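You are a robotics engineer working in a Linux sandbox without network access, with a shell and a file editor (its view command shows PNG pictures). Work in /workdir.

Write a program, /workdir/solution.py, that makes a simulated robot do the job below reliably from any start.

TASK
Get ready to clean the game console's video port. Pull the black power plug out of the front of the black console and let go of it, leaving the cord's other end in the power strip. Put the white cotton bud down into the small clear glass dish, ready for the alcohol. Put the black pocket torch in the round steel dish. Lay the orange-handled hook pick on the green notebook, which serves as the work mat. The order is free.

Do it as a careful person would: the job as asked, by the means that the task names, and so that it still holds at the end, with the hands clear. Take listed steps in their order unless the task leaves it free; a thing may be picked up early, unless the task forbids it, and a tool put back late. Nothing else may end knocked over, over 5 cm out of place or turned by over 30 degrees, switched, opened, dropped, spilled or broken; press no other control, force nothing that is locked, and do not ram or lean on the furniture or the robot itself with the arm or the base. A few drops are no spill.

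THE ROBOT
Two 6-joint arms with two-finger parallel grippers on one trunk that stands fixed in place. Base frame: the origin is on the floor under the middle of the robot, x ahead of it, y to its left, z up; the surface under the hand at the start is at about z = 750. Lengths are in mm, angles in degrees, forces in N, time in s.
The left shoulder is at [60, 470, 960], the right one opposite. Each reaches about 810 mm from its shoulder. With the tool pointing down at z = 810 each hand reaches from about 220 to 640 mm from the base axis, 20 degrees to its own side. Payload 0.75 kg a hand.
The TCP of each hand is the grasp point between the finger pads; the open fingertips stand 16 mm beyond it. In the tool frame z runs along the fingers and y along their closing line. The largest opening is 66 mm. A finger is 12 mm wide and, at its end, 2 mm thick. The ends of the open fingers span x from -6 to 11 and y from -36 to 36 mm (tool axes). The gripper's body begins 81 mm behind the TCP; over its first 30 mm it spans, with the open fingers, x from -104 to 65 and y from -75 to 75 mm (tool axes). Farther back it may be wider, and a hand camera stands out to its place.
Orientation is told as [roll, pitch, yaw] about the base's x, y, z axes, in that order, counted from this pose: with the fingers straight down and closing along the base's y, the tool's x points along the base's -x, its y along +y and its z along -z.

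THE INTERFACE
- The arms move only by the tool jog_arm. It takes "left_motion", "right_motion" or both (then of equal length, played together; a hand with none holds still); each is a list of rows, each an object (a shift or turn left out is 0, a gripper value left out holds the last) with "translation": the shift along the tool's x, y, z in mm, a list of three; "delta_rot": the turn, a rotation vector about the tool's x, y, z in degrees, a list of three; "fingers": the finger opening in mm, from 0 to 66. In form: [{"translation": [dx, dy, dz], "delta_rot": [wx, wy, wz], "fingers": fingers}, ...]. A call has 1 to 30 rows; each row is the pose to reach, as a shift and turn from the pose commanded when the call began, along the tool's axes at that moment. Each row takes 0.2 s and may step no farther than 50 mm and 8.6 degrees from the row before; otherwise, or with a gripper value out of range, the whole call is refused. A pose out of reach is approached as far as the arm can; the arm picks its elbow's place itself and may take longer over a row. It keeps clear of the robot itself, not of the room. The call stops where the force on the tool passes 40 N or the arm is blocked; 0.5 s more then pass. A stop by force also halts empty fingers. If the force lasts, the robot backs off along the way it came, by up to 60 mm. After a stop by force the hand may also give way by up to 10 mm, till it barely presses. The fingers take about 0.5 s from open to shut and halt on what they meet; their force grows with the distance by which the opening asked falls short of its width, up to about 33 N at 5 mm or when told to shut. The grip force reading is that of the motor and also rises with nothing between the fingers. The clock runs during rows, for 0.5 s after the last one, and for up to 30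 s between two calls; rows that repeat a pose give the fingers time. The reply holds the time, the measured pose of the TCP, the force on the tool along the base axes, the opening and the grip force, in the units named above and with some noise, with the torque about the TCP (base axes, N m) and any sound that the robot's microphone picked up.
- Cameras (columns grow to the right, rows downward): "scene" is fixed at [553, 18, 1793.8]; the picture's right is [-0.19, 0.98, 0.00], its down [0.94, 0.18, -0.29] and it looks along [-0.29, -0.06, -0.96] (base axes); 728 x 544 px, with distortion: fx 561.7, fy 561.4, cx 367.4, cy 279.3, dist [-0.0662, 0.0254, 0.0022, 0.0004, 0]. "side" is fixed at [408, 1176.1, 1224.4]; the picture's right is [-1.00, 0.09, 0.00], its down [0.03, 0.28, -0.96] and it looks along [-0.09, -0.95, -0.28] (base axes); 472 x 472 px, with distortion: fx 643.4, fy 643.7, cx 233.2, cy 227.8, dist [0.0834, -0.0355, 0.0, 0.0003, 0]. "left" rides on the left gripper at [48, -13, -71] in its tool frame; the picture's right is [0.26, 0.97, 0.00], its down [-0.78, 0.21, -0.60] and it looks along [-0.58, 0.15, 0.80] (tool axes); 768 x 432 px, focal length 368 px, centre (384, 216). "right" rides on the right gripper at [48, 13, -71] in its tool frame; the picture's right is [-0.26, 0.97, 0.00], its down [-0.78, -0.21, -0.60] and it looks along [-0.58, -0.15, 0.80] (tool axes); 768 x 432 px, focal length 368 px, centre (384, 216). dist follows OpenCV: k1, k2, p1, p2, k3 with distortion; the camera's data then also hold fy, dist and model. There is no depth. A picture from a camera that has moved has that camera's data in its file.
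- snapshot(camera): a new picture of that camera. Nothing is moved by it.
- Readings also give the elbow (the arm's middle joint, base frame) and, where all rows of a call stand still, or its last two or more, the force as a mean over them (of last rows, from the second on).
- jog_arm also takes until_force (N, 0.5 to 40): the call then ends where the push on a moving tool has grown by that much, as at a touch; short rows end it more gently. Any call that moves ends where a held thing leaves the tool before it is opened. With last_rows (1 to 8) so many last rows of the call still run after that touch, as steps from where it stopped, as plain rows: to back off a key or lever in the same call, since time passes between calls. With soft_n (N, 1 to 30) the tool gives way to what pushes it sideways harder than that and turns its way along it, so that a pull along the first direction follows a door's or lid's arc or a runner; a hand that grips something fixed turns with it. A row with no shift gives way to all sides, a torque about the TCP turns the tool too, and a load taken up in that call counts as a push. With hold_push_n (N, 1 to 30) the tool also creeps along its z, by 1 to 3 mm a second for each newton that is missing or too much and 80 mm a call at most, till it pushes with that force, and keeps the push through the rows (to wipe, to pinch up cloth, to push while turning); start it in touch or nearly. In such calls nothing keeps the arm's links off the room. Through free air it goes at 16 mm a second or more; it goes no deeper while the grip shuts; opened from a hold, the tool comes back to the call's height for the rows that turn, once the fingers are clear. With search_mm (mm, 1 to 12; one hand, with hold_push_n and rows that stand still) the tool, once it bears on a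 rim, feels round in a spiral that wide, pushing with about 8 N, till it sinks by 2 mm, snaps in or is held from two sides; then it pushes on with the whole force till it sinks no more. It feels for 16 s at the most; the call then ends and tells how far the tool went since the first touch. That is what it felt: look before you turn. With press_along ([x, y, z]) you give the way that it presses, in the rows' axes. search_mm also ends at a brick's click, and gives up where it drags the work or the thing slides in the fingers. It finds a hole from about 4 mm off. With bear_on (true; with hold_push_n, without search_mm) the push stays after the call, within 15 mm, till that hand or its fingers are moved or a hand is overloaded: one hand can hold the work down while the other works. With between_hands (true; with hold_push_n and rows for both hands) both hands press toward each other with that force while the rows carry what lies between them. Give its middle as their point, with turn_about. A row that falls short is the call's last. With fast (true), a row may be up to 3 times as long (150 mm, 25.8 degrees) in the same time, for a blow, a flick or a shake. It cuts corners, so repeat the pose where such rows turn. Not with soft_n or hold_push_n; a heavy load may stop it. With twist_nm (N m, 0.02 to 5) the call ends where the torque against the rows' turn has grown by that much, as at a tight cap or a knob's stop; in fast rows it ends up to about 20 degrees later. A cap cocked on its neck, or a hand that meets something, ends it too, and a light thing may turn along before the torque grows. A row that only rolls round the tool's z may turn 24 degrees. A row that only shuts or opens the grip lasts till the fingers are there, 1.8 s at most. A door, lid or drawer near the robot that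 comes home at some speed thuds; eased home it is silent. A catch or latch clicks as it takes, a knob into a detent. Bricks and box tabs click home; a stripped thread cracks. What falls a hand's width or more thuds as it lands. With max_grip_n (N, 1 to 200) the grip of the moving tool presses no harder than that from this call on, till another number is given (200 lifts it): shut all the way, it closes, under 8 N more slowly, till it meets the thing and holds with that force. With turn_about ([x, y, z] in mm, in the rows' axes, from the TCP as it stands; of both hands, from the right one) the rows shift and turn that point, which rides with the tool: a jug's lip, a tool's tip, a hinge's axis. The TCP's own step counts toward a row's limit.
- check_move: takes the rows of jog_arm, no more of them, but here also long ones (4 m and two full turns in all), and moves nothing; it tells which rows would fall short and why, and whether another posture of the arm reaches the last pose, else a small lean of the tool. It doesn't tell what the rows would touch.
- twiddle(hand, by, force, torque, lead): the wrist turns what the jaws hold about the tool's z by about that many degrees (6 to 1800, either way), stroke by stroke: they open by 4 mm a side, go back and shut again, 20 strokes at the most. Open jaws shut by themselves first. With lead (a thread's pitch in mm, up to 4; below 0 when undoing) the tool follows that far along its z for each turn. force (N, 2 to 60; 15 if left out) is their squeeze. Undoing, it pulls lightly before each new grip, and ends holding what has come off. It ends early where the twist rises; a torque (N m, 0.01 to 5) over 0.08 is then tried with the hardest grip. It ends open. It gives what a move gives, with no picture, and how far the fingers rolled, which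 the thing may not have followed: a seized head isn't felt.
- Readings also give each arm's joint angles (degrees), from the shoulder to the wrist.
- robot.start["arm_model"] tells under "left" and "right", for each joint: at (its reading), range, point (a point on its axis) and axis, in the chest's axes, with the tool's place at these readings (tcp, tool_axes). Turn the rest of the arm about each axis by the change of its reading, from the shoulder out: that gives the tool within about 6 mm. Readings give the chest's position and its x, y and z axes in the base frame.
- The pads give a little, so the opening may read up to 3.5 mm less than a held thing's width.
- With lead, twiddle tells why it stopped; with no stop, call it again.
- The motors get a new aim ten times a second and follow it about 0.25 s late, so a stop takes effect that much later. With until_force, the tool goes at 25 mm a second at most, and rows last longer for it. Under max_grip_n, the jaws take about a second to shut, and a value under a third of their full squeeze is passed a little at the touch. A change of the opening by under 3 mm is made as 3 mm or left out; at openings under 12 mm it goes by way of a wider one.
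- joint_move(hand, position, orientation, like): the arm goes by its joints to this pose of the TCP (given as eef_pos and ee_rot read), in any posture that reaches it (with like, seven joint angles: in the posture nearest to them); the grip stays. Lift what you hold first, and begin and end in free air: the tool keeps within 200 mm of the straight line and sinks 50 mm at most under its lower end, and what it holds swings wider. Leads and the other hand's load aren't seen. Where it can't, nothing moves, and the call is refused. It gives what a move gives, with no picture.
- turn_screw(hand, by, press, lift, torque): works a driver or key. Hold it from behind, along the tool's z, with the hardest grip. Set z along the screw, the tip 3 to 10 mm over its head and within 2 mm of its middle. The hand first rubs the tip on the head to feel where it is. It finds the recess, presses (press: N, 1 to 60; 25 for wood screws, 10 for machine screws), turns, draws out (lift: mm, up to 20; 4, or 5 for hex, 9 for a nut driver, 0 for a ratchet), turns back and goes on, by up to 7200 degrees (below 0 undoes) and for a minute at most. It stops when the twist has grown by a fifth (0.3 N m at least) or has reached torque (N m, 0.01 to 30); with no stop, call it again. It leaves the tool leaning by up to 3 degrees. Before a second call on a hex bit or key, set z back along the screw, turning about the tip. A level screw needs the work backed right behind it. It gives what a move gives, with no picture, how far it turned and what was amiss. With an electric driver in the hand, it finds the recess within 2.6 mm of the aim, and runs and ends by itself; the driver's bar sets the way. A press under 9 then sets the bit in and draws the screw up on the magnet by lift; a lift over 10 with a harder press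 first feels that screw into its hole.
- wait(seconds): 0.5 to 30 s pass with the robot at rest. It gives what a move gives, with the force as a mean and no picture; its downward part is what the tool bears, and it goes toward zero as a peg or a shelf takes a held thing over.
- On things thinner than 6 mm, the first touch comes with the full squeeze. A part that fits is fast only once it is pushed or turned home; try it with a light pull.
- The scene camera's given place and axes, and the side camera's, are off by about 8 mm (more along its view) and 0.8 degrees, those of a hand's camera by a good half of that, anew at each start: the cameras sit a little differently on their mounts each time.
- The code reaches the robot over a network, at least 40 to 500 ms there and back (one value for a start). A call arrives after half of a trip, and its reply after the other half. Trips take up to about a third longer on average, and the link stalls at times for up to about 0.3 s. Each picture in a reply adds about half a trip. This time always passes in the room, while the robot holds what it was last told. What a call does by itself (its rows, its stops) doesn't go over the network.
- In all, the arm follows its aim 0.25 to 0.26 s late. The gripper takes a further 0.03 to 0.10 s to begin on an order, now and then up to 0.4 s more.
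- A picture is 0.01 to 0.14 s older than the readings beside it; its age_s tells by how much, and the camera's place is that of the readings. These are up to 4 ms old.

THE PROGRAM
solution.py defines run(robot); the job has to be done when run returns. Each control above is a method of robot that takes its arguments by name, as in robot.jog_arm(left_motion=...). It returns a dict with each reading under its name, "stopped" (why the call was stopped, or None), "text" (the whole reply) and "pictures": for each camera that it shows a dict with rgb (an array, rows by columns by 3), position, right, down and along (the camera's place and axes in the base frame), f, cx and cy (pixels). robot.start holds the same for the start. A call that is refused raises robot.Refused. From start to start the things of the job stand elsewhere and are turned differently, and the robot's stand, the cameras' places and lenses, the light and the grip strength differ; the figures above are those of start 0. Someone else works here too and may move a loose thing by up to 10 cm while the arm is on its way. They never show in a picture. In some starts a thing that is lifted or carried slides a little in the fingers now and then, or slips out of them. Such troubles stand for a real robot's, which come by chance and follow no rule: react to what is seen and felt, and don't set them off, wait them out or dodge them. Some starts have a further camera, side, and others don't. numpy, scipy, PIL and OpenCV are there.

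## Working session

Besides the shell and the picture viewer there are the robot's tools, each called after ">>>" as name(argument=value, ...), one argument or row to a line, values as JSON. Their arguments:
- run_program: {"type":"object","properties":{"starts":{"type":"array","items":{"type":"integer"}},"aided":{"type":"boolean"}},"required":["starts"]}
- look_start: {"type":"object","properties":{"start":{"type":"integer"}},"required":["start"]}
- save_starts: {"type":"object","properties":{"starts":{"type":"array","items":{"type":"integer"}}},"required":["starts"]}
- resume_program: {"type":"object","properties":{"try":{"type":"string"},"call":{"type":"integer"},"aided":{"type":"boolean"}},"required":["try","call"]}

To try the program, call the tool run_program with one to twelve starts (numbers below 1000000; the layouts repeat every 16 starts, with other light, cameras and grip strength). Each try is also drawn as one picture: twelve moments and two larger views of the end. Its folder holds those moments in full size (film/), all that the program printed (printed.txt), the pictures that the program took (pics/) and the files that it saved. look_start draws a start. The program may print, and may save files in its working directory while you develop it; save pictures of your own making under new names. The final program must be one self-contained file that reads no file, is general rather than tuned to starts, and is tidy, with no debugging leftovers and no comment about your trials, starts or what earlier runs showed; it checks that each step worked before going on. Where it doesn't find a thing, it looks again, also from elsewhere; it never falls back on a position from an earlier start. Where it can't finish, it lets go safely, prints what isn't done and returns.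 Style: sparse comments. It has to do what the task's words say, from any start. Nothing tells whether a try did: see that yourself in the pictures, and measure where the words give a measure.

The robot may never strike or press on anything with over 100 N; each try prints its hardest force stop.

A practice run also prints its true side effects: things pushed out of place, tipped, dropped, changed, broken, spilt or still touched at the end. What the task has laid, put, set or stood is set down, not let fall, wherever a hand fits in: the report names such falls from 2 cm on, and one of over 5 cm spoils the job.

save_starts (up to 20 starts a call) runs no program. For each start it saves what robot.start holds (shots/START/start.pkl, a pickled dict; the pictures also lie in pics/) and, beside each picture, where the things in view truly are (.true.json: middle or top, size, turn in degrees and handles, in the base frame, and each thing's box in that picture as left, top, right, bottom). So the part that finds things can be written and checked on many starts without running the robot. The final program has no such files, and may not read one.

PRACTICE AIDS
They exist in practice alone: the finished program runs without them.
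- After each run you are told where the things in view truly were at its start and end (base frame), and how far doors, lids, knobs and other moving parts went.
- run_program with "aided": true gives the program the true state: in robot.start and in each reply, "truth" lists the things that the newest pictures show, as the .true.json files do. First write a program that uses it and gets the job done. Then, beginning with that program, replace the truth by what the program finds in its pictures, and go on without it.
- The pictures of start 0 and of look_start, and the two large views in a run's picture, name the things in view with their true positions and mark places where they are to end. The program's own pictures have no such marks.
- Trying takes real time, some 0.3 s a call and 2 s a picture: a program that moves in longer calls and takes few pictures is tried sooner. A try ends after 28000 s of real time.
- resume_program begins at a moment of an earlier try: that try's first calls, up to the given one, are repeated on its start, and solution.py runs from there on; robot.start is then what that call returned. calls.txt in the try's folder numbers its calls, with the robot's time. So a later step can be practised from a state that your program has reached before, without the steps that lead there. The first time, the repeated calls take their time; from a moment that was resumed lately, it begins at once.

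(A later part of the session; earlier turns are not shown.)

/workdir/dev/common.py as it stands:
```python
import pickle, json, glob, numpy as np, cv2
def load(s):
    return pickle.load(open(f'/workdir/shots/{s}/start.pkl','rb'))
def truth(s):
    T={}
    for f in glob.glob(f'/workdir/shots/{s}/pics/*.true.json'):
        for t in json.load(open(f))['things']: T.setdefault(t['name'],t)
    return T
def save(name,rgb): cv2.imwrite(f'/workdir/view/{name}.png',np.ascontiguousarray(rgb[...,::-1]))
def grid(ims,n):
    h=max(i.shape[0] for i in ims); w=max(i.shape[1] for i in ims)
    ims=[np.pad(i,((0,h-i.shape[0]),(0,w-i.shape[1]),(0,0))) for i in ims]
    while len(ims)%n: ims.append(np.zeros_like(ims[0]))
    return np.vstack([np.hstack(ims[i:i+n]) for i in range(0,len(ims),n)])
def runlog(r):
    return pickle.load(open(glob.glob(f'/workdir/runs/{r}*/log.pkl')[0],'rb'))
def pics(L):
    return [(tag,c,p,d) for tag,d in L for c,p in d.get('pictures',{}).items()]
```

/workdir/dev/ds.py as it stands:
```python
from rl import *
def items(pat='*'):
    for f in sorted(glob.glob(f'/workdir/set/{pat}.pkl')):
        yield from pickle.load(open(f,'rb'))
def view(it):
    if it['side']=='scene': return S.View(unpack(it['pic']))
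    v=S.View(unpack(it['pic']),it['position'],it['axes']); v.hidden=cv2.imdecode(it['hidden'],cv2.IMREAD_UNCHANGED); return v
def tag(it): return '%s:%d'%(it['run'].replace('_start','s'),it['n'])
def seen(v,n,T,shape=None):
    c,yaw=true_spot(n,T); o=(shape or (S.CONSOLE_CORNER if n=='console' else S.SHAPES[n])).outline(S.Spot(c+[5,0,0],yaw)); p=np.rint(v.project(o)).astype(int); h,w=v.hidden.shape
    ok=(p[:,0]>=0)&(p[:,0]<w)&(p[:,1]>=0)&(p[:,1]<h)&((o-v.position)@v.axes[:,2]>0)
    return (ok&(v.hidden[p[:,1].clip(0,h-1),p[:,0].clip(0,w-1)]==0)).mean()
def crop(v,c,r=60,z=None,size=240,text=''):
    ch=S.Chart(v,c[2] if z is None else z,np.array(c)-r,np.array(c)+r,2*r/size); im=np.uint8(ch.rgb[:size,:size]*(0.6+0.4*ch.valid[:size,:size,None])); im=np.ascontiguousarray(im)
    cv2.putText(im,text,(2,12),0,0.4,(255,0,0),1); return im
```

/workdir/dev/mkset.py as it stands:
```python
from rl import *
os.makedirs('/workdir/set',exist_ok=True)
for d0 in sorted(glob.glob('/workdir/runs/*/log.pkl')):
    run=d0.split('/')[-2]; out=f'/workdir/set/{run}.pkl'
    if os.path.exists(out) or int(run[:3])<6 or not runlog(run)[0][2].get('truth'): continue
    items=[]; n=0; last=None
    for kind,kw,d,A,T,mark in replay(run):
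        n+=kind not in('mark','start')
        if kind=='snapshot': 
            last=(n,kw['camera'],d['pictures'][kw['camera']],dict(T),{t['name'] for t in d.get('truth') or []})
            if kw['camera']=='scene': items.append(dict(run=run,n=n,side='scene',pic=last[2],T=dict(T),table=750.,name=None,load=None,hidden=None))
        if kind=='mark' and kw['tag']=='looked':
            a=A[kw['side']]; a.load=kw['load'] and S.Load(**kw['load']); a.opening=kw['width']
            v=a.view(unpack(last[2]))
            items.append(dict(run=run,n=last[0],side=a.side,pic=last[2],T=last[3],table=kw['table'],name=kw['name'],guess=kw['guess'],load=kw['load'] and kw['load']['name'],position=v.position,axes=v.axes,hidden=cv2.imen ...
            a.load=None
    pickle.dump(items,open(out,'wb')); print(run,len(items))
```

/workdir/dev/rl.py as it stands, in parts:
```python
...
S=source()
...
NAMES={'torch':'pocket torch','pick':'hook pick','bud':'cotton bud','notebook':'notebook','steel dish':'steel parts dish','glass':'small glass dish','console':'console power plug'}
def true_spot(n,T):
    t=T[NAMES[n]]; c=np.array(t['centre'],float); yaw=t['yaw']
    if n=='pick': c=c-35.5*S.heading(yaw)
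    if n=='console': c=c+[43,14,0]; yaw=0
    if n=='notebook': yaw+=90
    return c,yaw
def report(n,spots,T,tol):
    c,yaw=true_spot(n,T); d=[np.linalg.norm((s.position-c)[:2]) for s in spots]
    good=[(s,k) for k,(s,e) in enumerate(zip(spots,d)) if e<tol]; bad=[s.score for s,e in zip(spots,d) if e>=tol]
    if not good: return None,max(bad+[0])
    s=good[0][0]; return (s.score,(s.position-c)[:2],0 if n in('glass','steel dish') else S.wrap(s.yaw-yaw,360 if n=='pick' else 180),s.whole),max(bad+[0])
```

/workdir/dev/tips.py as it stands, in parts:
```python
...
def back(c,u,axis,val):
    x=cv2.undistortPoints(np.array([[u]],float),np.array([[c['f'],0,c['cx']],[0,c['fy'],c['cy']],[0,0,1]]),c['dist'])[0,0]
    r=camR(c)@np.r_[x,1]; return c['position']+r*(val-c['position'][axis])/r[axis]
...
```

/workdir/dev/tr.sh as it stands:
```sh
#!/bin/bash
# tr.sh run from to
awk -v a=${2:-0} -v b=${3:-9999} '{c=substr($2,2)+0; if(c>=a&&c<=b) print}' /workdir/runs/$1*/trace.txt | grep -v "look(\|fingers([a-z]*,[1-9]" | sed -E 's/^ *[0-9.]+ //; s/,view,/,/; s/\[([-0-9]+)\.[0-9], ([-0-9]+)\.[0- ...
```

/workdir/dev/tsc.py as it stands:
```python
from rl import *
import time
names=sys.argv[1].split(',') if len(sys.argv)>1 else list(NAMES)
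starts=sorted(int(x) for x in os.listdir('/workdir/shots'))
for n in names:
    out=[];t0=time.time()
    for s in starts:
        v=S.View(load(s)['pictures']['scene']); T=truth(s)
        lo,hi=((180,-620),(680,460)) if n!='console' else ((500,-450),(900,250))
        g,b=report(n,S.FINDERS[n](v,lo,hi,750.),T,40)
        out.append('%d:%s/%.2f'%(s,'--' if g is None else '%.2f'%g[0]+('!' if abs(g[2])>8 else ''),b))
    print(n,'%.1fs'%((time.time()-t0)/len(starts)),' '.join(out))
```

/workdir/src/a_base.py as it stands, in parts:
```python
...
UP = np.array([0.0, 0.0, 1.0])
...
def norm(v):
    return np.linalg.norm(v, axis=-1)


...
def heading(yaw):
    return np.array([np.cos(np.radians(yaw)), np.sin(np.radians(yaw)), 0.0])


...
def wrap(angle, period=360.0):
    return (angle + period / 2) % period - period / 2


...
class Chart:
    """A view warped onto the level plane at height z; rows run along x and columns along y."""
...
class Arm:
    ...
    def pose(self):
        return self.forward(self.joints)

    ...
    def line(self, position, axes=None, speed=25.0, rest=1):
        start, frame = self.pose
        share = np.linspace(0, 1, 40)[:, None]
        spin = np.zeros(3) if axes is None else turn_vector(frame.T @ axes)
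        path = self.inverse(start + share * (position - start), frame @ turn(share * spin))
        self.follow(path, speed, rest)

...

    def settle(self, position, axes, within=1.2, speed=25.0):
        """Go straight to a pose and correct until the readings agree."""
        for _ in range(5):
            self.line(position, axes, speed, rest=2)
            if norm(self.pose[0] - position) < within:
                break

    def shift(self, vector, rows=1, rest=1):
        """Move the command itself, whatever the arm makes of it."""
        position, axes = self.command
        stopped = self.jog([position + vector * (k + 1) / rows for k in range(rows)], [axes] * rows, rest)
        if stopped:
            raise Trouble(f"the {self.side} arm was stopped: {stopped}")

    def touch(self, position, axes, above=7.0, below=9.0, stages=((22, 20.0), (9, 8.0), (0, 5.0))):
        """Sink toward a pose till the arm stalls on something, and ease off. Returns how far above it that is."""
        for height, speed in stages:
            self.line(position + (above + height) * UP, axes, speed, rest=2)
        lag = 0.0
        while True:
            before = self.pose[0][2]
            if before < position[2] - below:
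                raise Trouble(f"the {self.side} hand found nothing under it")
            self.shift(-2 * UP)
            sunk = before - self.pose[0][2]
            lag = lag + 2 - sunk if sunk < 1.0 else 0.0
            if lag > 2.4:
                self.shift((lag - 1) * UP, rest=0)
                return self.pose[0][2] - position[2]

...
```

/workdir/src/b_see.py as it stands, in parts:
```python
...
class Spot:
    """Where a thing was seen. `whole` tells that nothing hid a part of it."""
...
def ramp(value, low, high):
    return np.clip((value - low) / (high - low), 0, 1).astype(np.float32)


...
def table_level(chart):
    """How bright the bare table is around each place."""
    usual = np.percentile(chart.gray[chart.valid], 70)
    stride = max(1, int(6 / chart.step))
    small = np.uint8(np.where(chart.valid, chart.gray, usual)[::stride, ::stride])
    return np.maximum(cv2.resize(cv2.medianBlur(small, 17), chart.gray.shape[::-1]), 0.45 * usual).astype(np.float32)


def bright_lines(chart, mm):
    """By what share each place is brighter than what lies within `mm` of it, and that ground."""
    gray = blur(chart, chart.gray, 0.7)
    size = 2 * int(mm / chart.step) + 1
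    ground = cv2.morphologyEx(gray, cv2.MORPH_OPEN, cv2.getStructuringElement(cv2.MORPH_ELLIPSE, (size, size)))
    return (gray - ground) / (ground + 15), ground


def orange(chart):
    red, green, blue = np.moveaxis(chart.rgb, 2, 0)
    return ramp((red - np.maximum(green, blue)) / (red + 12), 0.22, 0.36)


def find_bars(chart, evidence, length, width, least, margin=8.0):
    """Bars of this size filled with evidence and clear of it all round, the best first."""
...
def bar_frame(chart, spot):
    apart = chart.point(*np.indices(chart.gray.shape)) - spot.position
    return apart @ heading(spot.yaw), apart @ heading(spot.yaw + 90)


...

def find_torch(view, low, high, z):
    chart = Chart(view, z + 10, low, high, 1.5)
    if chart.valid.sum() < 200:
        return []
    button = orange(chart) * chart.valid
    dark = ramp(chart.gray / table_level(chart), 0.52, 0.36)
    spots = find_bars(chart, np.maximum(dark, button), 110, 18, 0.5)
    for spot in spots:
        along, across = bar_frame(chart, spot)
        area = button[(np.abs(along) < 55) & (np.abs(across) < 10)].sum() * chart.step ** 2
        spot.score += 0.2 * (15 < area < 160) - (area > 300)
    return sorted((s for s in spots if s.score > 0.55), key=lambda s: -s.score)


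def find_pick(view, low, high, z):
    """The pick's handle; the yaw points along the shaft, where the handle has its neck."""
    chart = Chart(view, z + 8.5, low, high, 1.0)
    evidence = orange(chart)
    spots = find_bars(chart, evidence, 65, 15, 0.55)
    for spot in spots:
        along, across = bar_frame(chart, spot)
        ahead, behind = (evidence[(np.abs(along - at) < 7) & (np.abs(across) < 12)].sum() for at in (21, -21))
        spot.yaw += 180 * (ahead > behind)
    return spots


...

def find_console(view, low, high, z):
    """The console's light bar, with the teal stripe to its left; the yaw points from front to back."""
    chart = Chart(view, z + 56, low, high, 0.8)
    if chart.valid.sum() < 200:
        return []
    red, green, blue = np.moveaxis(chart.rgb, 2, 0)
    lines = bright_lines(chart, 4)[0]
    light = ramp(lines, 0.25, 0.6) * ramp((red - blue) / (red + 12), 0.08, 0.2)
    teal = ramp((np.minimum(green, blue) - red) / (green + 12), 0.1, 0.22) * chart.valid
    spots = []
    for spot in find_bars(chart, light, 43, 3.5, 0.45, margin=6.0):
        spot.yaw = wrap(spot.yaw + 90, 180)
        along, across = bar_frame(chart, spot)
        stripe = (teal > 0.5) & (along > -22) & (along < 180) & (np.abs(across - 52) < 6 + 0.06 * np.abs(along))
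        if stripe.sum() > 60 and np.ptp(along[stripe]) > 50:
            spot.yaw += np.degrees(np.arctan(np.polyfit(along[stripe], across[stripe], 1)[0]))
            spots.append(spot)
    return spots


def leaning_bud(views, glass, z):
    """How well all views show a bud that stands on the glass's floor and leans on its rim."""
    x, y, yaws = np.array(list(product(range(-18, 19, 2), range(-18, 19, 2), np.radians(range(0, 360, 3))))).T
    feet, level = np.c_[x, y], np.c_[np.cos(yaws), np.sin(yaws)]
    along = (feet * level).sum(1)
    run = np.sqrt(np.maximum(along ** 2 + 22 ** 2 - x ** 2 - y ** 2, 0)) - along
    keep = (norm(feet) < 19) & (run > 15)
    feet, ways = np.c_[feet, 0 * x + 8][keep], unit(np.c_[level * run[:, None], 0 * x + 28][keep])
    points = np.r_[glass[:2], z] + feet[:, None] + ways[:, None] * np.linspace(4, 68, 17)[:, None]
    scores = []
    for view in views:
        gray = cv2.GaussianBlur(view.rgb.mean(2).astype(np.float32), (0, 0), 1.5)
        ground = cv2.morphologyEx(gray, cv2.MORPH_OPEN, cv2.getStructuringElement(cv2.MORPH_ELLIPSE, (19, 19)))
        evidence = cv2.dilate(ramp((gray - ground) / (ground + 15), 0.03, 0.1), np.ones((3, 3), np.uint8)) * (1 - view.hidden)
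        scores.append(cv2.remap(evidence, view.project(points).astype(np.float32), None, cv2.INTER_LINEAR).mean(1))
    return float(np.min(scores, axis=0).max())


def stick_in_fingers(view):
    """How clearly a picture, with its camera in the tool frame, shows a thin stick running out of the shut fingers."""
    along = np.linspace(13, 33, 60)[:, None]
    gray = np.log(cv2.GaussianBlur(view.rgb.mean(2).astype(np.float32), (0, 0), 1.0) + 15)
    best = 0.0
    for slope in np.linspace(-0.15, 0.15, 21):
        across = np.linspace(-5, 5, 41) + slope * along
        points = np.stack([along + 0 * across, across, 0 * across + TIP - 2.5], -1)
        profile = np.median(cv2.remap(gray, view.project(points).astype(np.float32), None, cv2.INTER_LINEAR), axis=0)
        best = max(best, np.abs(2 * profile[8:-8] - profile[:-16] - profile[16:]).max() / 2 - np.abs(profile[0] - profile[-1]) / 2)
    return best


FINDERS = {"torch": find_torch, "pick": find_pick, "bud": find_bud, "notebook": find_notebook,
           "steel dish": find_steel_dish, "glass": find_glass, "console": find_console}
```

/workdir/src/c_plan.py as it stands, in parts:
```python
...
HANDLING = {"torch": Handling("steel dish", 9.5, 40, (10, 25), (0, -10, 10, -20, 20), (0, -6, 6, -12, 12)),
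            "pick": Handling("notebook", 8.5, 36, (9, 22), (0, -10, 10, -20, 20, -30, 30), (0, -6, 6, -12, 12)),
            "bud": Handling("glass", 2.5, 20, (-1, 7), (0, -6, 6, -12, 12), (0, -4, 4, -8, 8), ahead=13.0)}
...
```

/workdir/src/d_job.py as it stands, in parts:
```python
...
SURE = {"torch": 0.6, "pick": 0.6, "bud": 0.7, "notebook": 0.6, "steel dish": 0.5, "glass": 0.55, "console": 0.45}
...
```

View /workdir/view/m.png

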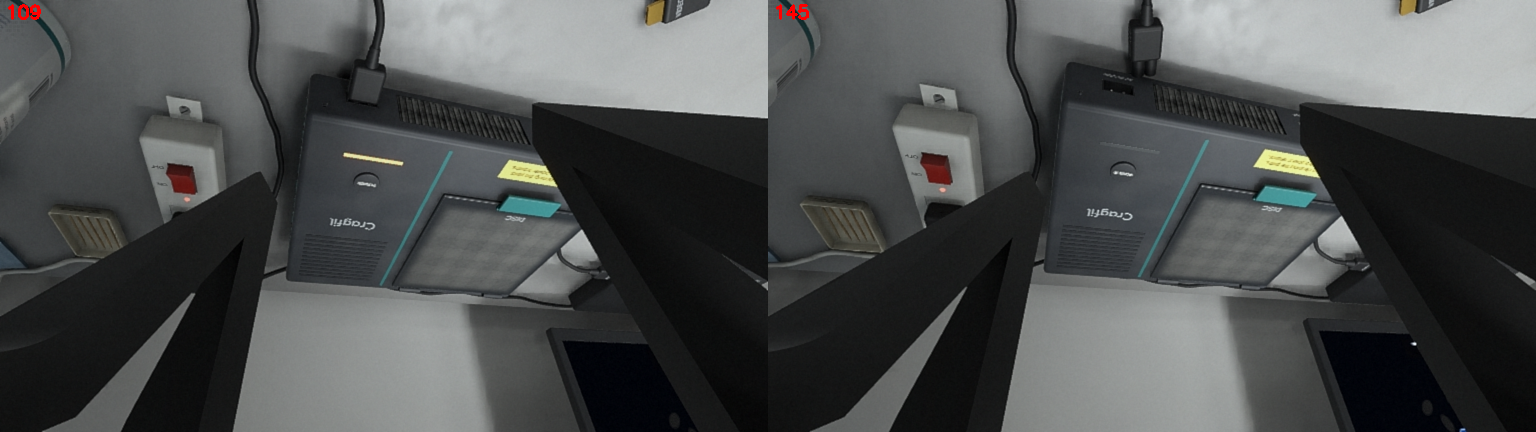

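```bash
cd /workdir; ls runs/008_start18; cat runs/008_start18/printed.txt | tail -20; dev/tr.sh 008_start18 225 420 | cut -c1-150 | head -90; grep STOPPED runs/008_start18/trace.txt
```

```text
calls.txt
film
film.png
log.pkl
pics
printed.txt
solution.py
trace.txt
Not done: the plug is not pulled (the console was not found).
c226 touch(right,[319,-0,762],R(y-150 t-0)) -> -0.6 pos [320.4, -1.0, 762.2] gap 15.4 F32
c227 > release(right,36)
c231 is_home(pick) -> False 
c231 > take(pick)
c238 detect(left,pick,[320,-0,754],0.0) -> Spot(323,-1|210 s0.95) 
c252 touch(left,[322,-0,766],R(y-150 t-0)) -> -5.1 pos [323.1, -0.0, 760.9] gap 36.7 F2
c253 fingers(left,0) -> None pos [322,1,761] gap 15.4 F33
c255 holds(left) -> True 
c255 take(pick) -> left 
c255 > deliver(left)
c260 detect(left,notebook,[347,209,763],0.0) -> Spot(349,208|0 s0.81) 
c263 holds(left) -> True 
c272 touch(left,[312,208,773],R(y-0 t-0)) -> 2.3 pos [311.7, 206.8, 776.2] gap 14.0 F33
c273 > release(left,36)
c280 detect(left,notebook,[349,208,757],0.0) -> Spot(345,210|0 s0.82) 
c282 detect(left,pick,[312,206,768],13.0) -> Spot(313,214|1 s0.97) 
c282 is_home(pick) -> True 
c282 is_home(bud) -> False 
c282 > take(bud)
c286 detect(right,bud,[414,7,752],0.0) -> Spot(413,6|115 s0.85) 
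c298 touch(right,[418,-5,762],R(y-65 t-0)) -> -1.3 pos [417.4, -6.1, 761.5] gap 20.8 F3
c299 fingers(right,0) -> None pos [416,-6,761] gap 1.1 F33
c302 stick_in_fingers 0.226
c302 holds(right) -> True 
c302 take(bud) -> right 
c302 > deliver(right)
c305 detect(right,glass,[636,-195,783],0.0) -> None 
c306 STOPPED right stopped in row 16 (right hand): the held thing left the tool; the commanded pose is now the measured one pos [5
c306 deliver(right) TROUBLE the right arm was stopped: stopped in row 16 (right hand): the held thing left the tool; the commanded
c306 > recover()
c307 stick_in_fingers 0.002
c307 holds(right) -> False 
c308 is_home(bud) -> False 
c308 > take(bud)
c310 detect(right,bud,[594,-138,904],0.0) -> Spot(575,-147|0 s0.97) 
c315 detect(right,bud,[575,-146,748],0.0) -> Spot(573,-146|0 s0.79) 
c322 touch(right,[556,-145,762],R(y-180 t-12)) -> 5.6 pos [557.1, -144.9, 768.1] gap 20.2 F0
c323 fingers(right,0) -> None pos [556,-144,767] gap 0.0 F24
c326 stick_in_fingers 0.221
c326 holds(right) -> True 
c326 take(bud) -> right 
c326 > deliver(right)
c328 detect(right,glass,[636,-195,783],0.0) -> None 
c334 detect(right,glass,[636,-195,783],0.0) -> Spot(611,-174|0 s0.60) 
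c338 stick_in_fingers 0.193
c338 holds(right) -> True 
c344 > release(right,16)
c353 detect(right,glass,[611,-174,784],0.0) -> Spot(619,-177|0 s0.56) 
c362 leaning_bud 0.375
c364 leaning_bud 0.375
c364 leaning_bud 0.530
c364 is_home(bud) -> False 
c364 > take(bud)
c369 detect(right,bud,[622,-176,788],0.0) -> None 
c374 detect(right,bud,[622,-176,788],0.0) -> Spot(575,-146|0 s0.96) 
c378 detect(right,bud,[575,-145,753],0.0) -> None 
c378 > overview()
c381 overview() -> True 
c384 detect(right,bud,[576,-146,752],0.0) -> Spot(575,-144|0 s0.90) 
c402 touch(right,[558,-144,768],R(y-180 t-12)) -> -6.0 pos [561.6, -142.8, 762.1] gap 21.1 F0
c403 fingers(right,0) -> None pos [562,-143,761] gap 1.1 F33
c406 stick_in_fingers 0.203
c406 holds(right) -> True 
c406 take(bud) -> right 
c406 > deliver(right)
c408 detect(right,glass,[618,-177,784],0.0) -> Spot(605,-189|0 s0.61) 
c412 stick_in_fingers 0.240
c412 holds(right) -> True 
c418 > release(right,16)
 223.5 c118 STOPPED right stopped in row 7 (right hand): the force on the tool passed its limit at 40 N (the readings are from after the stop); the commanded pose is now the measured one pos [648.4, -148.9, 780.8] gap 20.8
 226.6 c120 STOPPED right stopped in row 6 (right hand): the force on the tool passed its limit at 40 N (the readings are from after the stop); the commanded pose is now the measured one pos [643.5, -148.9, 781.0] gap 20.8
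 558.3 c306 STOPPED right stopped in row 16 (right hand): the held thing left the tool; the commanded pose is now the measured one pos [587.8, -153.4, 914.9] gap 0.0
```

```bash
cd /workdir/dev; cat moves.py; python3 moves.py 008_start17 60 85; python3 moves.py 008_start21 55 85 | head -40
```

```text
from rl import *
for run in sys.argv[1].split(','):
  n=0; last={}; lo,hi=(int(sys.argv[2]),int(sys.argv[3])) if len(sys.argv)>3 else (0,9999); print(run)
  for kind,kw,d,A,T,mark in replay(run):
    n+=kind not in('mark','start')
    for t in d.get('truth') or []:
        nm=t['name']
        if nm in NAMES.values():
            c=np.array(t['centre'])
            held=any(np.linalg.norm(a.pose[0]-c)<60 and a.gap<26 for a in A.values())
            if nm in last and np.linalg.norm(c-last[nm][1])>4 and not held and lo<=n<=hi: print('  ',nm,'c%d'%last[nm][0],last[nm][1],'-> c%d'%n,c,'yaw',t['yaw'],'tilt',t['tilt'])
            last[nm]=(n,c)
008_start17
   steel parts dish c66 [ 309. -276.  771.] -> c67 [ 304. -305.  771.] yaw 95.0 tilt 0
   steel parts dish c67 [ 304. -305.  771.] -> c68 [ 295. -362.  771.] yaw 96.0 tilt 0
008_start21
   steel parts dish c58 [ 336. -340.  771.] -> c59 [ 373. -307.  771.] yaw -32.0 tilt 0
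   steel parts dish c59 [ 373. -307.  771.] -> c60 [ 395. -288.  771.] yaw -31.0 tilt 0
   steel parts dish c62 [ 396. -288.  772.] -> c63 [ 399. -285.  777.] yaw -34.0 tilt 8
   steel parts dish c72 [ 410. -282.  788.] -> c73 [ 414. -280.  783.] yaw -39.0 tilt 19
   pocket torch c73 [ 486. -268.  761.] -> c74 [ 501. -268.  760.] yaw -86.0 tilt 59
   steel parts dish c73 [ 414. -280.  783.] -> c74 [ 418. -280.  784.] yaw -41.0 tilt 20
   steel parts dish c79 [ 419. -280.  779.] -> c80 [ 424. -280.  771.] yaw -39.0 tilt 0
```

```bash
cd /workdir; grep -B3 STOPPED runs/008_start21/trace.txt | cut -c1-260 | head -60; grep STOPPED runs/008_start19/trace.txt | cut -c1-250; cd dev; python3 - <<'E'
from rl import *
T=truth(0)
for n,t in T.items(): print(n,t['centre'],t['size'],t['yaw'])
E
```

```text
 356.2 c185 detect(right,view,steel dish,[384.0, -560.0, 791.0],0.0) -> None 
 368.9 c189 look(right,steel dish,Spot(602,223|0 s0.46),R(y118 t-0),..) -> view 
 368.9 c189 detect(right,view,steel dish,[602.0, 223.0, 791.0],0.0) -> None 
 372.2 c191 STOPPED right stopped in row 5 (right hand): the force on the tool passed its limit at 40 N (the readings are from after the stop); the commanded pose is now the measured one pos [493.6, -4.6, 950.8] gap 2.6
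--
 516.5 c259 detect(right,view,console,[701.5, -134.6, 806.0],0.0) -> Spot(701,-135|-0 s0.91) 
 529.6 c265 fingers(right,0) -> None pos [652.7, -148.1, 787.0] gap 20.8 F33
 529.6 c265 > pull(right,[1.0, -0.0, 0.0])
 531.5 c266 STOPPED right stopped in row 6 (right hand): the force on the tool passed its limit at 40 N (the readings are from after the stop); the commanded pose is now the measured one pos [649.7, -148.7, 786.6] gap 20.8
 532.8 c267 fingers(right,0) -> None pos [649.7, -148.7, 786.6] gap 20.8 F33
 534.7 c268 STOPPED right stopped in row 6 (right hand): the force on the tool passed its limit at 40 N (the readings are from after the stop); the commanded pose is now the measured one pos [647.0, -148.9, 787.0] gap 20.8
 536.0 c269 fingers(right,0) -> None pos [647.0, -148.8, 787.0] gap 20.8 F33
 537.5 c270 STOPPED right stopped in row 4 (right hand): the force on the tool passed its limit at 40 N (the readings are from after the stop); the commanded pose is now the measured one pos [641.9, -148.4, 788.1] gap 20.8
 287.3 c151 STOPPED right stopped in row 6 (right hand): the force on the tool passed its limit at 40 N (the readings are from after the stop); the commanded pose is now the measured one pos [652.2, -149.2, 782.1] gap 20.8
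 290.4 c153 STOPPED right stopped in row 5 (right hand): the force on the tool passed its limit at 40 N (the readings are from after the stop); the commanded pose is now the measured one pos [647.7, -149.1, 781.9] gap 20.8
 293.3 c155 STOPPED right stopped in row 4 (right hand): the force on the tool passed its limit at 40 N (the readings are from after the stop); the commanded pose is now the measured one pos [642.0, -149.1, 782.3] gap 20.8
 296.3 c157 STOPPED right stopped in row 3 (right hand): the force on the tool passed its limit at 40 N (the readings are from after the stop); the commanded pose is now the measured one pos [631.5, -145.9, 782.7] gap 20.8
console power plug [607.0, -98.0, 779.0] [22.0, 14.0, 51.0] -90.0
cotton bud [327.0, -23.0, 752.0] [76.0, 5.0, 5.0] -99.0
small glass dish [387.0, -82.0, 767.0] [47.0, 46.0, 34.0] 152.0
pocket torch [431.0, -220.0, 760.0] [110.0, 22.0, 22.0] -91.0
steel parts dish [298.0, -316.0, 771.0] [150.0, 146.0, 42.0] 102.0
hook pick [233.0, -80.0, 758.0] [136.0, 23.0, 17.0] 79.0
notebook [325.0, 236.0, 756.0] [155.0, 210.0, 13.0] 155.0
bottle cap [635.0, -322.0, 937.0] [30.0, 30.0, 18.0] -102.0
alcohol bottle [635.0, -322.0, 846.0] [68.0, 67.0, 193.0] -102.0Traceback (most recent call last):
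  File "<stdin>", line 3, in <module>
KeyError: 'size'
```

```bash
cd /workdir; cp -r src src_v1; python3 - <<'E'
import re
def sub(f,a,b):
    s=open(f).read(); assert s.count(a)==1,(f,a,s.count(a)); open(f,'w').write(s.replace(a,b))
def cut(f,a,b,new=''):
    s=open(f).read(); i=s.index(a); j=s.index(b,i); open(f,'w').write(s[:i]+new+s[j:])
A,B,C,D=['src/%s.py'%n for n in('a_base','b_see','c_plan','d_job')]
cut(A,'    def settle(','    def shift(')
cut(A,'    def touch(','        lag = 0.0','''    def touch(self, position, axes, above=7.0, below=9.0):
        """Sink toward a pose till the arm stalls on something, and ease off. Returns how far above it that is."""
        for height in above + np.array([33, 24, 15, 7, 0]):
            if self.pose[0][2] > position[2] + height + 3 or height == above:
                self.line(position + height * UP, axes, 7.0, rest=2)
                if self.pose[0][2] > position[2] + height + 5.5:
                    return self.pose[0][2] - position[2]
''')
cut(B,'def find_console(','def leaning_bud(','''def console_marks(chart):
    """What shows of the console's lit light bar and of its teal stripe."""
    red, green, blue = np.moveaxis(chart.rgb, 2, 0)
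    light = ramp(bright_lines(chart, 4)[0], 0.25, 0.6) * ramp((red - blue) / (red + 12), 0.08, 0.2)
    return light, ((np.minimum(green, blue) - red) / (green + 12) > 0.16) & chart.valid


def find_console(view, low, high, z):
    """The console's light bar, with the teal stripe to its left; the yaw points from front to back."""
    chart = Chart(view, z + 56, low, high, 0.8)
    if chart.valid.sum() < 200:
        return []
    light, teal = console_marks(chart)
    spots = []
    for spot in find_bars(chart, light, 43, 3.5, 0.45, margin=6.0):
        spot.yaw = wrap(spot.yaw + 90, 180)
        along, across = bar_frame(chart, spot)
        stripe = teal & (along > -22) & (along < 180) & (np.abs(across - 52) < 6 + 0.06 * np.abs(along))
        if stripe.sum() > 60 and np.ptp(along[stripe]) > 50:
            spot.yaw += np.degrees(np.arctan(np.polyfit(along[stripe], across[stripe], 1)[0]))
            spots.append(spot)
    return spots


def console_is_dark(view, console, z):
    """True if the teal stripe shows in its place and the light bar beside it is out."""
    chart = Chart(view, z + 56, console.position - 90, console.position + 90, 0.8)
    light, teal = console_marks(chart)
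    along, across = bar_frame(chart, console)
    bar = (np.abs(along) < 14) & (np.abs(across) < 26)
    stripe = teal & (along > -22) & (np.abs(across - 52) < 12)
    return chart.valid[bar].mean() > 0.8 and stripe.sum() > 60 and light[bar].sum() < 30


''')
cut(B,'def stick_in_fingers(','FINDERS =')
E
cd dev; python3 mkset.py; python3 - <<'E'
from ds import *
ims=[]
for it in items():
    if it['name']=='torch':
        v=view(it); c,yaw=true_spot('torch',it['T'])
        ch=S.Chart(v,c[2],c-100,c+100,1.5); lev=S.table_level(ch); al,ac=S.bar_frame(ch,S.Spot(c+[7,0,0],yaw))
        r=ch.gray/lev
        ims.append(crop(v,c,90,text=tag(it)+' %.2f'%np.percentile(r[(abs(al)<50)&(abs(ac)<16)],25)))
print(len(ims)); save('m',grid(ims[:24],6))
E
```

```text
Traceback (most recent call last):
  File "<stdin>", line 6, in <module>
  File "S", line 495, in table_level
IndexError: index -1 is out of bounds for axis 0 with size 0
```

View /workdir/view/m.png

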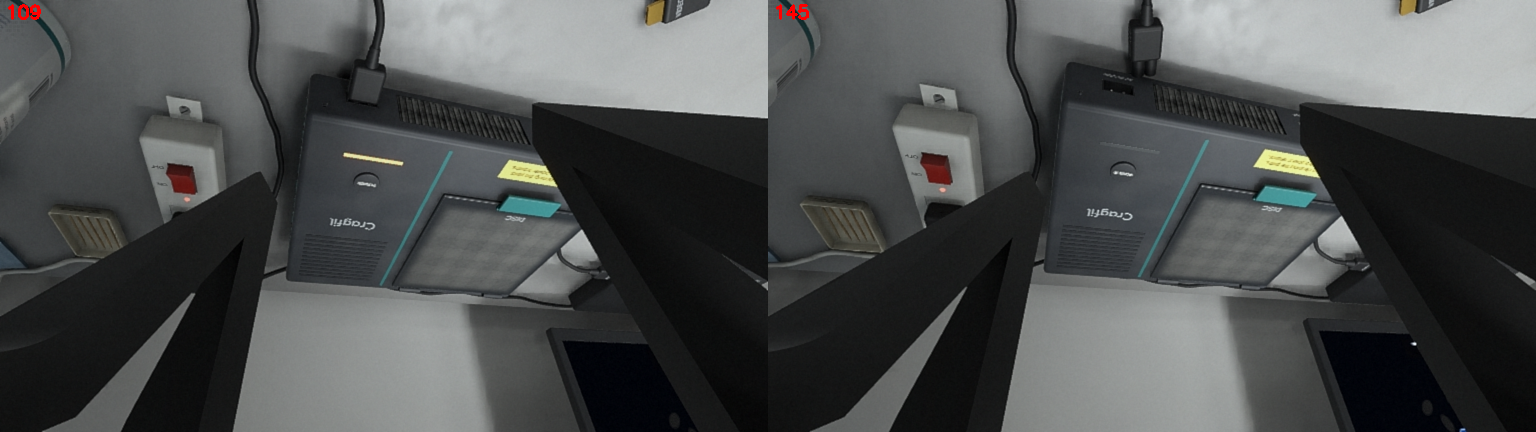

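```bash
cd /workdir/dev; python3 - <<'E'
from ds import *
ims=[]
for it in items():
    if it['name']=='torch':
        v=view(it); c,yaw=true_spot('torch',it['T'])
        if seen(v,'torch',it['T'])<0.5: continue
        ch=S.Chart(v,c[2],c-100,c+100,1.5); lev=S.table_level(ch); al,ac=S.bar_frame(ch,S.Spot(c+[7,0,0],yaw))
        r=ch.gray/lev
        ims.append(crop(v,c,90,size=200,text=tag(it)+' %.2f'%np.percentile(r[(abs(al)<50)&(abs(ac)<16)],25)))
print(len(ims)); save('m',grid(ims[:28],7))
E
```

```text
35
```

View /workdir/view/m.png

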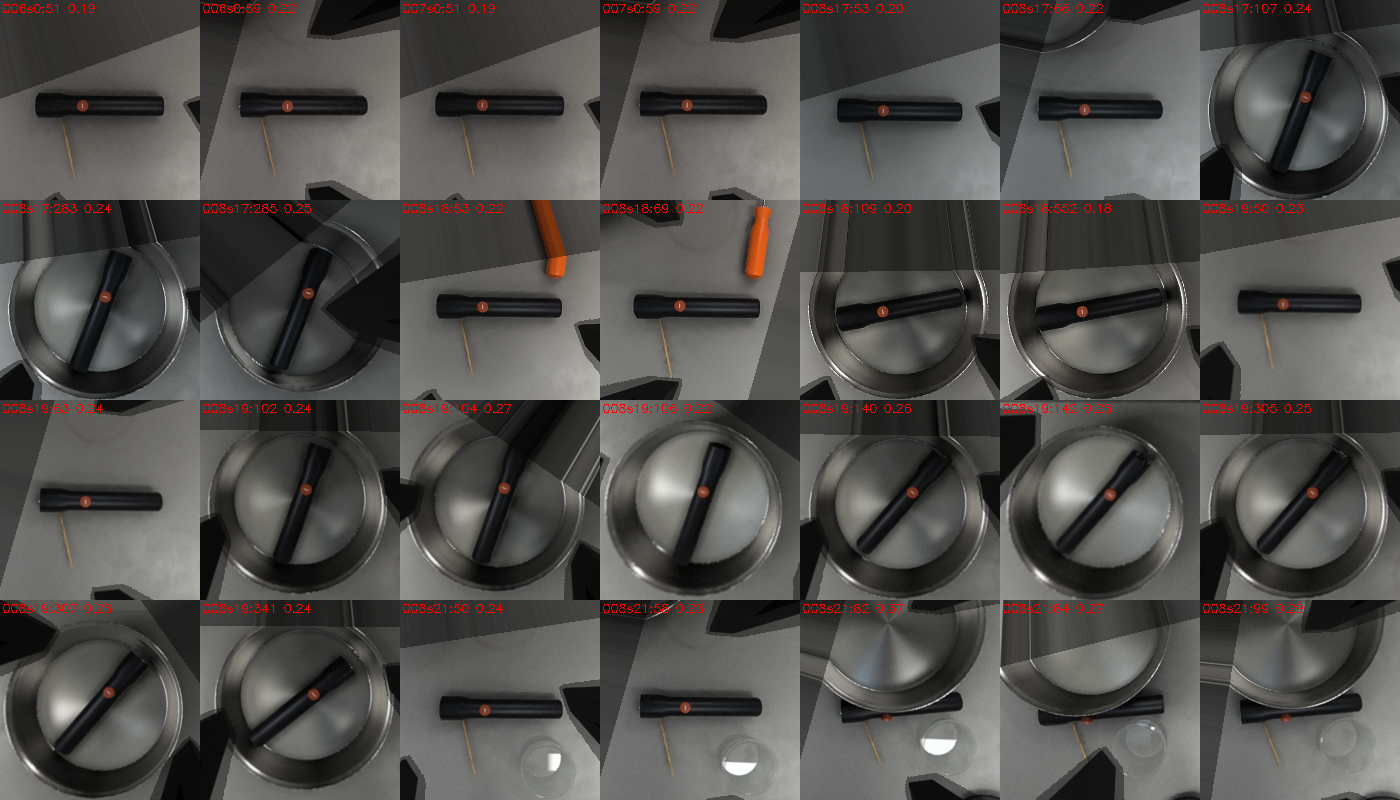

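```bash
cd /workdir; python3 - <<'E'
def cut(f,a,b,new=''):
    s=open(f).read(); i=s.index(a); j=s.index(b,i); open(f,'w').write(s[:i]+new+s[j:])
cut('src/b_see.py','def find_torch(','def find_pick(','''def find_torch(view, low, high, z):
    """A black bar; the yaw points to the head, on whose side of the middle the orange button is."""
    chart = Chart(view, z + 10, low, high, 1.5)
    if chart.valid.sum() < 200:
        return []
    button = orange(chart) * chart.valid
    shade = cv2.morphologyEx(chart.gray, cv2.MORPH_OPEN, np.ones((3, 3), np.uint8)) / table_level(chart)
    spots = [spot for limit in (0.5, 0.38, 0.3)
             for spot in find_bars(chart, np.maximum(ramp(shade, limit, 0.75 * limit), button), 110, 18, 0.45)]
    for spot in spots:
        along, across = bar_frame(chart, spot)
        weight = button * (np.abs(along) < 55) * (np.abs(across) < 11)
        area = weight.sum() * chart.step ** 2
        if 15 < area < 160:
            spot.score += 0.2
            spot.yaw += 180 * ((weight * along).sum() < 0)
        spot.score -= area > 300
    return sorted((s for s in spots if s.score > 0.55), key=lambda s: -s.score)


''')
E
cd dev; cat > tds.py <<'E'
from ds import *
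# tds.py name [pat] : detector over all hand views that show the thing
name=sys.argv[1]; pat=sys.argv[2] if len(sys.argv)>2 else '*'; out=[]; rows=[]
for it in items(pat):
    if it['side']=='scene' or it['name']!=name or NAMES[name] not in it['T']: continue
    v=view(it); T=it['T']; c,yaw=true_spot(name,T); s=seen(v,name,T)
    fl=0
    if name in S.HANDLING:
        fl=c[2]-750-S.HANDLING[name].radius
        if fl>20: continue
        fl=13 if fl>8 else 0
    sp=S.FINDERS[name](v,it['guess']-175,it['guess']+175,it['table']+fl)
    g,b=report(name,sp,T,25)
    first=sp and np.linalg.norm((sp[0].position-c)[:2])<25
    rows.append((tag(it),s,g,b,first,fl,it['side'],it['run']))
gauge={}
for t,s,g,b,first,fl,side,run in rows:
    if g and g[3] and not fl: gauge.setdefault((run,side),[]).append(g[1])
bad=0
for t,s,g,b,first,fl,side,run in rows:
    off=np.median(gauge.get((run,side),[[6,0]]),0)
    flag=(s>0.7 and (not g or g[0]<S.SURE[name]+0.08 or not first or np.linalg.norm(g[1]-off)>5 or abs(g[2])>4)) or (b>S.SURE[name]-0.05 and not first)
    bad+=flag
    if flag or '-v' in sys.argv: print(t,'seen %.2f'%s,'fl',fl,g and 's%.2f d%s yaw%.0f %s'%(g[0],(g[1]-off).round(0),g[2],'' if g[3] else 'part'),'false %.2f'%b)
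sc=[g[0] for t,s,g,b,*_ in rows if g and s>0.7]
print(name,len(rows),'flagged',bad,'scores',np.percentile(sc,[0,5,50]).round(2).tolist(),'false max %.2f'%max(r[3] for r in rows))
E
python3 tds.py torch; python3 tsc.py torch
```

```text
008s17:107 seen 1.00 fl 13 s0.88 d[ 6. -2.] yaw0  false 0.00
008s17:283 seen 0.81 fl 13 s0.84 d[-5.  3.] yaw-0 part false 0.00
008s18:109 seen 1.00 fl 13 s0.90 d[-1. 14.] yaw-0  false 0.56
008s19:102 seen 1.00 fl 13 s0.80 d[-11.   6.] yaw-2 part false 0.00
008s19:106 seen 1.00 fl 13 s0.88 d[ 7. -1.] yaw0  false 0.00
008s19:140 seen 1.00 fl 13 s0.80 d[-6.  9.] yaw2  false 0.83
008s19:305 seen 1.00 fl 13 s0.81 d[-5.  8.] yaw1  false 0.00
008s19:341 seen 1.00 fl 13 s0.87 d[ 5. -3.] yaw-1  false 0.00
008s21:82 seen 1.00 fl 0 None false 0.00
008s21:133 seen 1.00 fl 0 s0.68 d[1. 0.] yaw1  false 0.67
torch 34 flagged 10 scores [0.68, 0.69, 0.89] false max 0.83
torch 1.0s 0:1.05/0.00 1:1.09/0.00 2:1.00/0.60 3:1.11/0.62 4:0.87/0.00 5:1.15/0.59 6:1.10/0.61 7:1.15/0.00 8:0.88/0.00 9:1.06/0.56 10:1.10/0.00 11:1.10/0.00 12:1.12/0.00 13:0.79/0.76 14:1.14/0.00 15:1.11/0.00 17:0.88/0.00 18:--/0.00 19:1.13/0.00 20:0.69/0.63 21:1.16/0.59 22:1.06/0.75 23:1.06/0.00 24:1.09/0.00 25:1.12/0.62 26:1.11/0.00 27:0.90/0.75 28:1.10/0.00 29:1.10/0.77 30:0.63/0.55 31:1.07/0.56 32:1.13/0.00 33:1.07/0.00 34:0.88/0.61 35:--/0.57 36:1.10/0.00
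```

```bash
cd /workdir/dev; python3 - <<'E'
from ds import *
for it in items():
    if tag(it) in('008s19:140','008s18:109','008s21:82','008s21:133'):
        v=view(it); c,yaw=true_spot('torch',it['T']); print(tag(it),c,yaw)
        for s in S.find_torch(v,it['guess']-175,it['guess']+175,it['table']+(13 if c[2]>768 else 0)): print('  ',s)
E
```

```text
008s18:109 [ 338. -386.  774.] -79.0
   Spot(position=array([ 342.7, -374.6,  769.7]), yaw=np.float64(280.6885476470496), score=np.float64(0.9027738094329834), whole=True)
   Spot(position=array([ 345.2, -388.4,  769.7]), yaw=np.float64(280.2498904801175), score=np.float64(0.8500560045242309), whole=True)
   Spot(position=array([ 343.4, -378.1,  769.7]), yaw=np.float64(280.5489022049448), score=np.float64(0.8486530900001525), whole=True)
   Spot(position=array([ 409.1, -357.2,  769.7]), yaw=np.float64(105.17042883355643), score=np.float64(0.5592233538627625), whole=False)
008s19:140 [ 312. -399.  774.] 139.0
   Spot(position=array([ 294.1, -380.1,  768.7]), yaw=np.float64(320.1305239380582), score=np.float64(0.825661015510559), whole=False)
   Spot(position=array([ 307.2, -390.8,  768.7]), yaw=np.float64(140.7303631306547), score=np.float64(0.8020075678825378), whole=True)
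   Spot(position=array([ 307.1, -390.8,  768.7]), yaw=np.float64(141.37780256722607), score=np.float64(0.7127432346343994), whole=True)
008s21:82 [ 501. -268.  760.] -86.0
008s21:133 [ 501. -268.  760.] -86.0
   Spot(position=array([ 508.8, -267.6,  758.3]), yaw=np.float64(275.2130717301058), score=np.float64(0.6792619943618774), whole=True)
   Spot(position=array([ 507.6, -330.8,  758.3]), yaw=np.float64(81.73943289485447), score=np.float64(0.6719853997230529), whole=False)
   Spot(position=array([ 461.6, -216.1,  758.3]), yaw=np.float64(157.3344174759828), score=np.float64(0.6004042625427246), whole=False)
```

```bash
cd /workdir; python3 - <<'E'
def cut(f,a,b,new=''):
    s=open(f).read(); i=s.index(a); j=s.index(b,i); open(f,'w').write(s[:i]+new+s[j:])
cut('src/b_see.py','def find_torch(','def find_pick(','''def find_torch(view, low, high, z):
    """A black bar; the yaw points to the head, toward which the orange button sits 15 mm off the middle."""
    chart = Chart(view, z + 10, low, high, 1.5)
    if chart.valid.sum() < 200:
        return []
    button = orange(chart) * chart.valid
    shade = cv2.morphologyEx(chart.gray, cv2.MORPH_OPEN, np.ones((3, 3), np.uint8)) / table_level(chart)
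    spots = [spot for limit in (0.5, 0.38, 0.3)
             for spot in find_bars(chart, np.maximum(ramp(shade, limit, 0.75 * limit), button), 110, 18, 0.45)]
    for spot in spots:
        along, across = bar_frame(chart, spot)
        weight = button * (np.abs(along) < 55) * (np.abs(across) < 11)
        area = weight.sum() * chart.step ** 2
        spot.score += 0.2 * (15 < area < 160) - (area > 300)
        if 15 < area < 160:
            at = np.average(along, weights=weight)
            ends = [(np.abs(along - at - side * 56) < 11) & (np.abs(across) < 6) for side in (1, -1)]
            ahead, behind = (np.where(chart.valid, shade, 0.4)[end].sum() / (end.sum() + 1) for end in ends)
            side = 1 if ahead > behind else -1
            spot.position = spot.position + (at - 15 * side) * (abs(at - 15 * side) > 6) * heading(spot.yaw)
            spot.yaw += 180 * (side < 0)
    return sorted((s for s in spots if s.score > 0.55), key=lambda s: -s.score)


''')
E
cd dev; sed -i "s/360 if n=='pick' else 180/360 if n in('pick','torch') else 180/" rl.py; python3 tds.py torch; python3 tds.py glass -v | tail -50
```

```text
008s17:107 seen 1.00 fl 13 s0.88 d[ 6. -2.] yaw0  false 0.00
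008s19:106 seen 1.00 fl 13 s0.88 d[ 7. -1.] yaw0  false 0.00
008s19:307 seen 1.00 fl 13 s0.89 d[ 5. -2.] yaw-1  false 0.00
008s19:341 seen 1.00 fl 13 s0.87 d[ 5. -3.] yaw-1  false 0.00
008s21:82 seen 1.00 fl 0 None false 0.00
008s21:133 seen 1.00 fl 0 s0.68 d[1. 0.] yaw1  false 0.67
torch 34 flagged 6 scores [0.68, 0.69, 0.89] false max 0.67Traceback (most recent call last):
  File "/workdir/dev/tds.py", line 26, in <module>
    print(name,len(rows),'flagged',bad,'scores',np.percentile(sc,[0,5,50]).round(2).tolist(),'false max %.2f'%max(r[3] for r in rows))
                                                ~~~~~~~~~~~~~^^^^^^^^^^^^^
    return _quantile_unchecked(
        a, q, axis, out, overwrite_input, method, keepdims, weights)
    return _ureduce(a,
                    func=_quantile_ureduce_func,
    ...<5 lines>...
                    overwrite_input=overwrite_input,
                    method=method)
    r = func(a, **kwargs)
    result = _quantile(arr,
                       quantiles=q,
    ...<2 lines>...
                       out=out,
                       weights=wgt)
    slices_having_nans = np.isnan(arr[-1, ...])
                                  ~~~^^^^^^^^^
IndexError: index -1 is out of bounds for axis 0 with size 0
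```

```bash
cd /workdir/dev; python3 - <<'E'
from ds import *
for it in items():
    if it['name']=='glass': 
        v=view(it); T=it['T']; print(tag(it),'small glass dish' in T, T.get('small glass dish',{}).get('centre'), it['guess'].round(0), 'small glass dish' in T and round(seen(v,'glass',T),2))
E
```

```text
006s0:53 True [387.0, -82.0, 767.0] [389. -69. 784.] 1.0
007s0:53 True [387.0, -82.0, 767.0] [389. -69. 784.] 1.0
007s0:182 True [387.0, -82.0, 767.0] [390. -81. 784.] 1.0
008s17:55 True [489.0, -17.0, 767.0] [512. -22. 784.] 1.0
008s17:251 True [489.0, -17.0, 767.0] [497. -19. 784.] 1.0
008s17:270 True [489.0, -17.0, 767.0] [487. -16. 786.] 1.0
008s17:273 True [489.0, -17.0, 767.0] [497. -18. 781.] 1.0
008s17:276 True [489.0, -17.0, 767.0] [497. -18. 781.] 1.0
008s17:278 True [489.0, -17.0, 767.0] [497. -18. 781.] 1.0
008s17:341 True [489.0, -17.0, 767.0] [497. -18. 781.] 1.0
008s17:343 True [489.0, -17.0, 767.0] [497. -19. 781.] 1.0
008s17:346 True [489.0, -17.0, 767.0] [497. -19. 781.] 1.0
008s17:348 True [489.0, -17.0, 767.0] [497. -19. 781.] 1.0
008s18:58 True [323.0, -141.0, 767.0] [ 632. -191.  784.] 0.0
008s18:305 True [323.0, -141.0, 767.0] [ 636. -196.  784.] 0.0
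008s18:328 True [323.0, -141.0, 767.0] [ 636. -196.  784.] 0.06
008s18:334 True [323.0, -141.0, 767.0] [ 636. -196.  784.] 1.0
008s18:353 True [323.0, -141.0, 767.0] [ 611. -174.  785.] 0.0
008s18:359 True [323.0, -141.0, 767.0] [ 619. -177.  785.] 0.0
008s18:362 True [323.0, -141.0, 767.0] [ 619. -177.  785.] 0.0
008s18:364 True [323.0, -141.0, 767.0] [ 619. -177.  785.] 0.0
008s18:408 True [323.0, -141.0, 767.0] [ 619. -177.  785.] 0.23
008s18:426 True [323.0, -141.0, 767.0] [ 605. -189.  779.] 0.08
008s18:428 True [323.0, -141.0, 767.0] [ 625. -207.  779.] 0.29
008s18:431 True [323.0, -141.0, 767.0] [ 625. -207.  779.] 0.0
008s18:433 True [323.0, -141.0, 767.0] [ 625. -207.  779.] 0.0
008s18:488 True [323.0, -141.0, 767.0] [ 625. -207.  779.] 0.0
008s18:491 True [323.0, -141.0, 767.0] [ 625. -207.  779.] 1.0
008s18:510 True [323.0, -141.0, 767.0] [ 610. -180.  782.] 0.0
008s18:513 True [323.0, -141.0, 767.0] [ 610. -180.  782.] 0.0
008s18:515 True [323.0, -141.0, 767.0] [ 605. -205.  782.] 0.0
008s18:520 True [323.0, -141.0, 767.0] [ 605. -205.  782.] 0.0
008s18:523 True [323.0, -141.0, 767.0] [ 605. -205.  782.] 0.0
008s18:542 True [323.0, -141.0, 767.0] [ 605. -205.  782.] 0.0
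008s18:545 True [323.0, -141.0, 767.0] [ 602. -193.  782.] 0.12
008s18:548 True [323.0, -141.0, 767.0] [ 602. -193.  782.] 0.0
008s18:616 True [323.0, -141.0, 767.0] [ 602. -193.  782.] 0.1
008s18:618 True [323.0, -141.0, 767.0] [ 614. -205.  782.] 0.04
008s18:621 True [323.0, -141.0, 767.0] [ 614. -205.  782.] 0.0
008s18:623 True [323.0, -141.0, 767.0] [ 614. -205.  782.] 0.0
008s18:649 True [323.0, -141.0, 767.0] [ 614. -205.  782.] 0.0
008s18:651 True [323.0, -141.0, 767.0] [ 759. -271.  778.] 0.0
008s18:655 True [323.0, -141.0, 767.0] [ 614. -205.  782.] 0.0
008s18:660 True [323.0, -141.0, 767.0] [ 387. -373.  784.] 0.1
008s18:662 True [323.0, -141.0, 767.0] [ 382. -408.  778.] 0.12
008s18:678 True [323.0, -141.0, 767.0] [ 378. -394.  778.] 0.0
008s18:680 True [323.0, -141.0, 767.0] [ 378. -394.  778.] 0.0
008s18:682 True [323.0, -141.0, 767.0] [ 386. -377.  778.] 0.0
008s18:684 True [323.0, -141.0, 767.0] [ 386. -377.  778.] 0.48
008s19:52 True [488.0, -101.0, 767.0] [ 470. -103.  784.] 1.0
008s19:280 True [488.0, -101.0, 767.0] [ 488. -102.  784.] 1.0
008s19:296 True [488.0, -101.0, 767.0] [ 490. -100.  779.] 1.0
008s19:298 True [488.0, -101.0, 767.0] [ 491. -101.  779.] 1.0
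008s19:301 True [488.0, -101.0, 767.0] [ 491. -101.  779.] 1.0
008s19:399 True [488.0, -101.0, 767.0] [ 491. -101.  779.] 1.0
008s19:401 True [488.0, -101.0, 767.0] [ 491. -101.  779.] 1.0
008s19:404 True [488.0, -101.0, 767.0] [ 491. -101.  779.] 1.0
008s21:52 True [529.0, -232.0, 767.0] [ 539. -237.  784.] 1.0
008s21:425 True [552.0, -229.0, 767.0] [ 537. -233.  784.] 1.0
008s21:443 True [552.0, -229.0, 767.0] [ 559. -230.  778.] 1.0
008s21:445 True [552.0, -229.0, 767.0] [ 561. -227.  778.] 1.0
008s21:449 True [552.0, -229.0, 767.0] [ 561. -227.  778.] 1.0
008s21:643 True [552.0, -229.0, 767.0] [ 561. -227.  778.] 1.0
008s21:645 True [552.0, -229.0, 767.0] [ 561. -227.  778.] 1.0
008s21:649 True [552.0, -229.0, 767.0] [ 561. -227.  778.] 1.0
```

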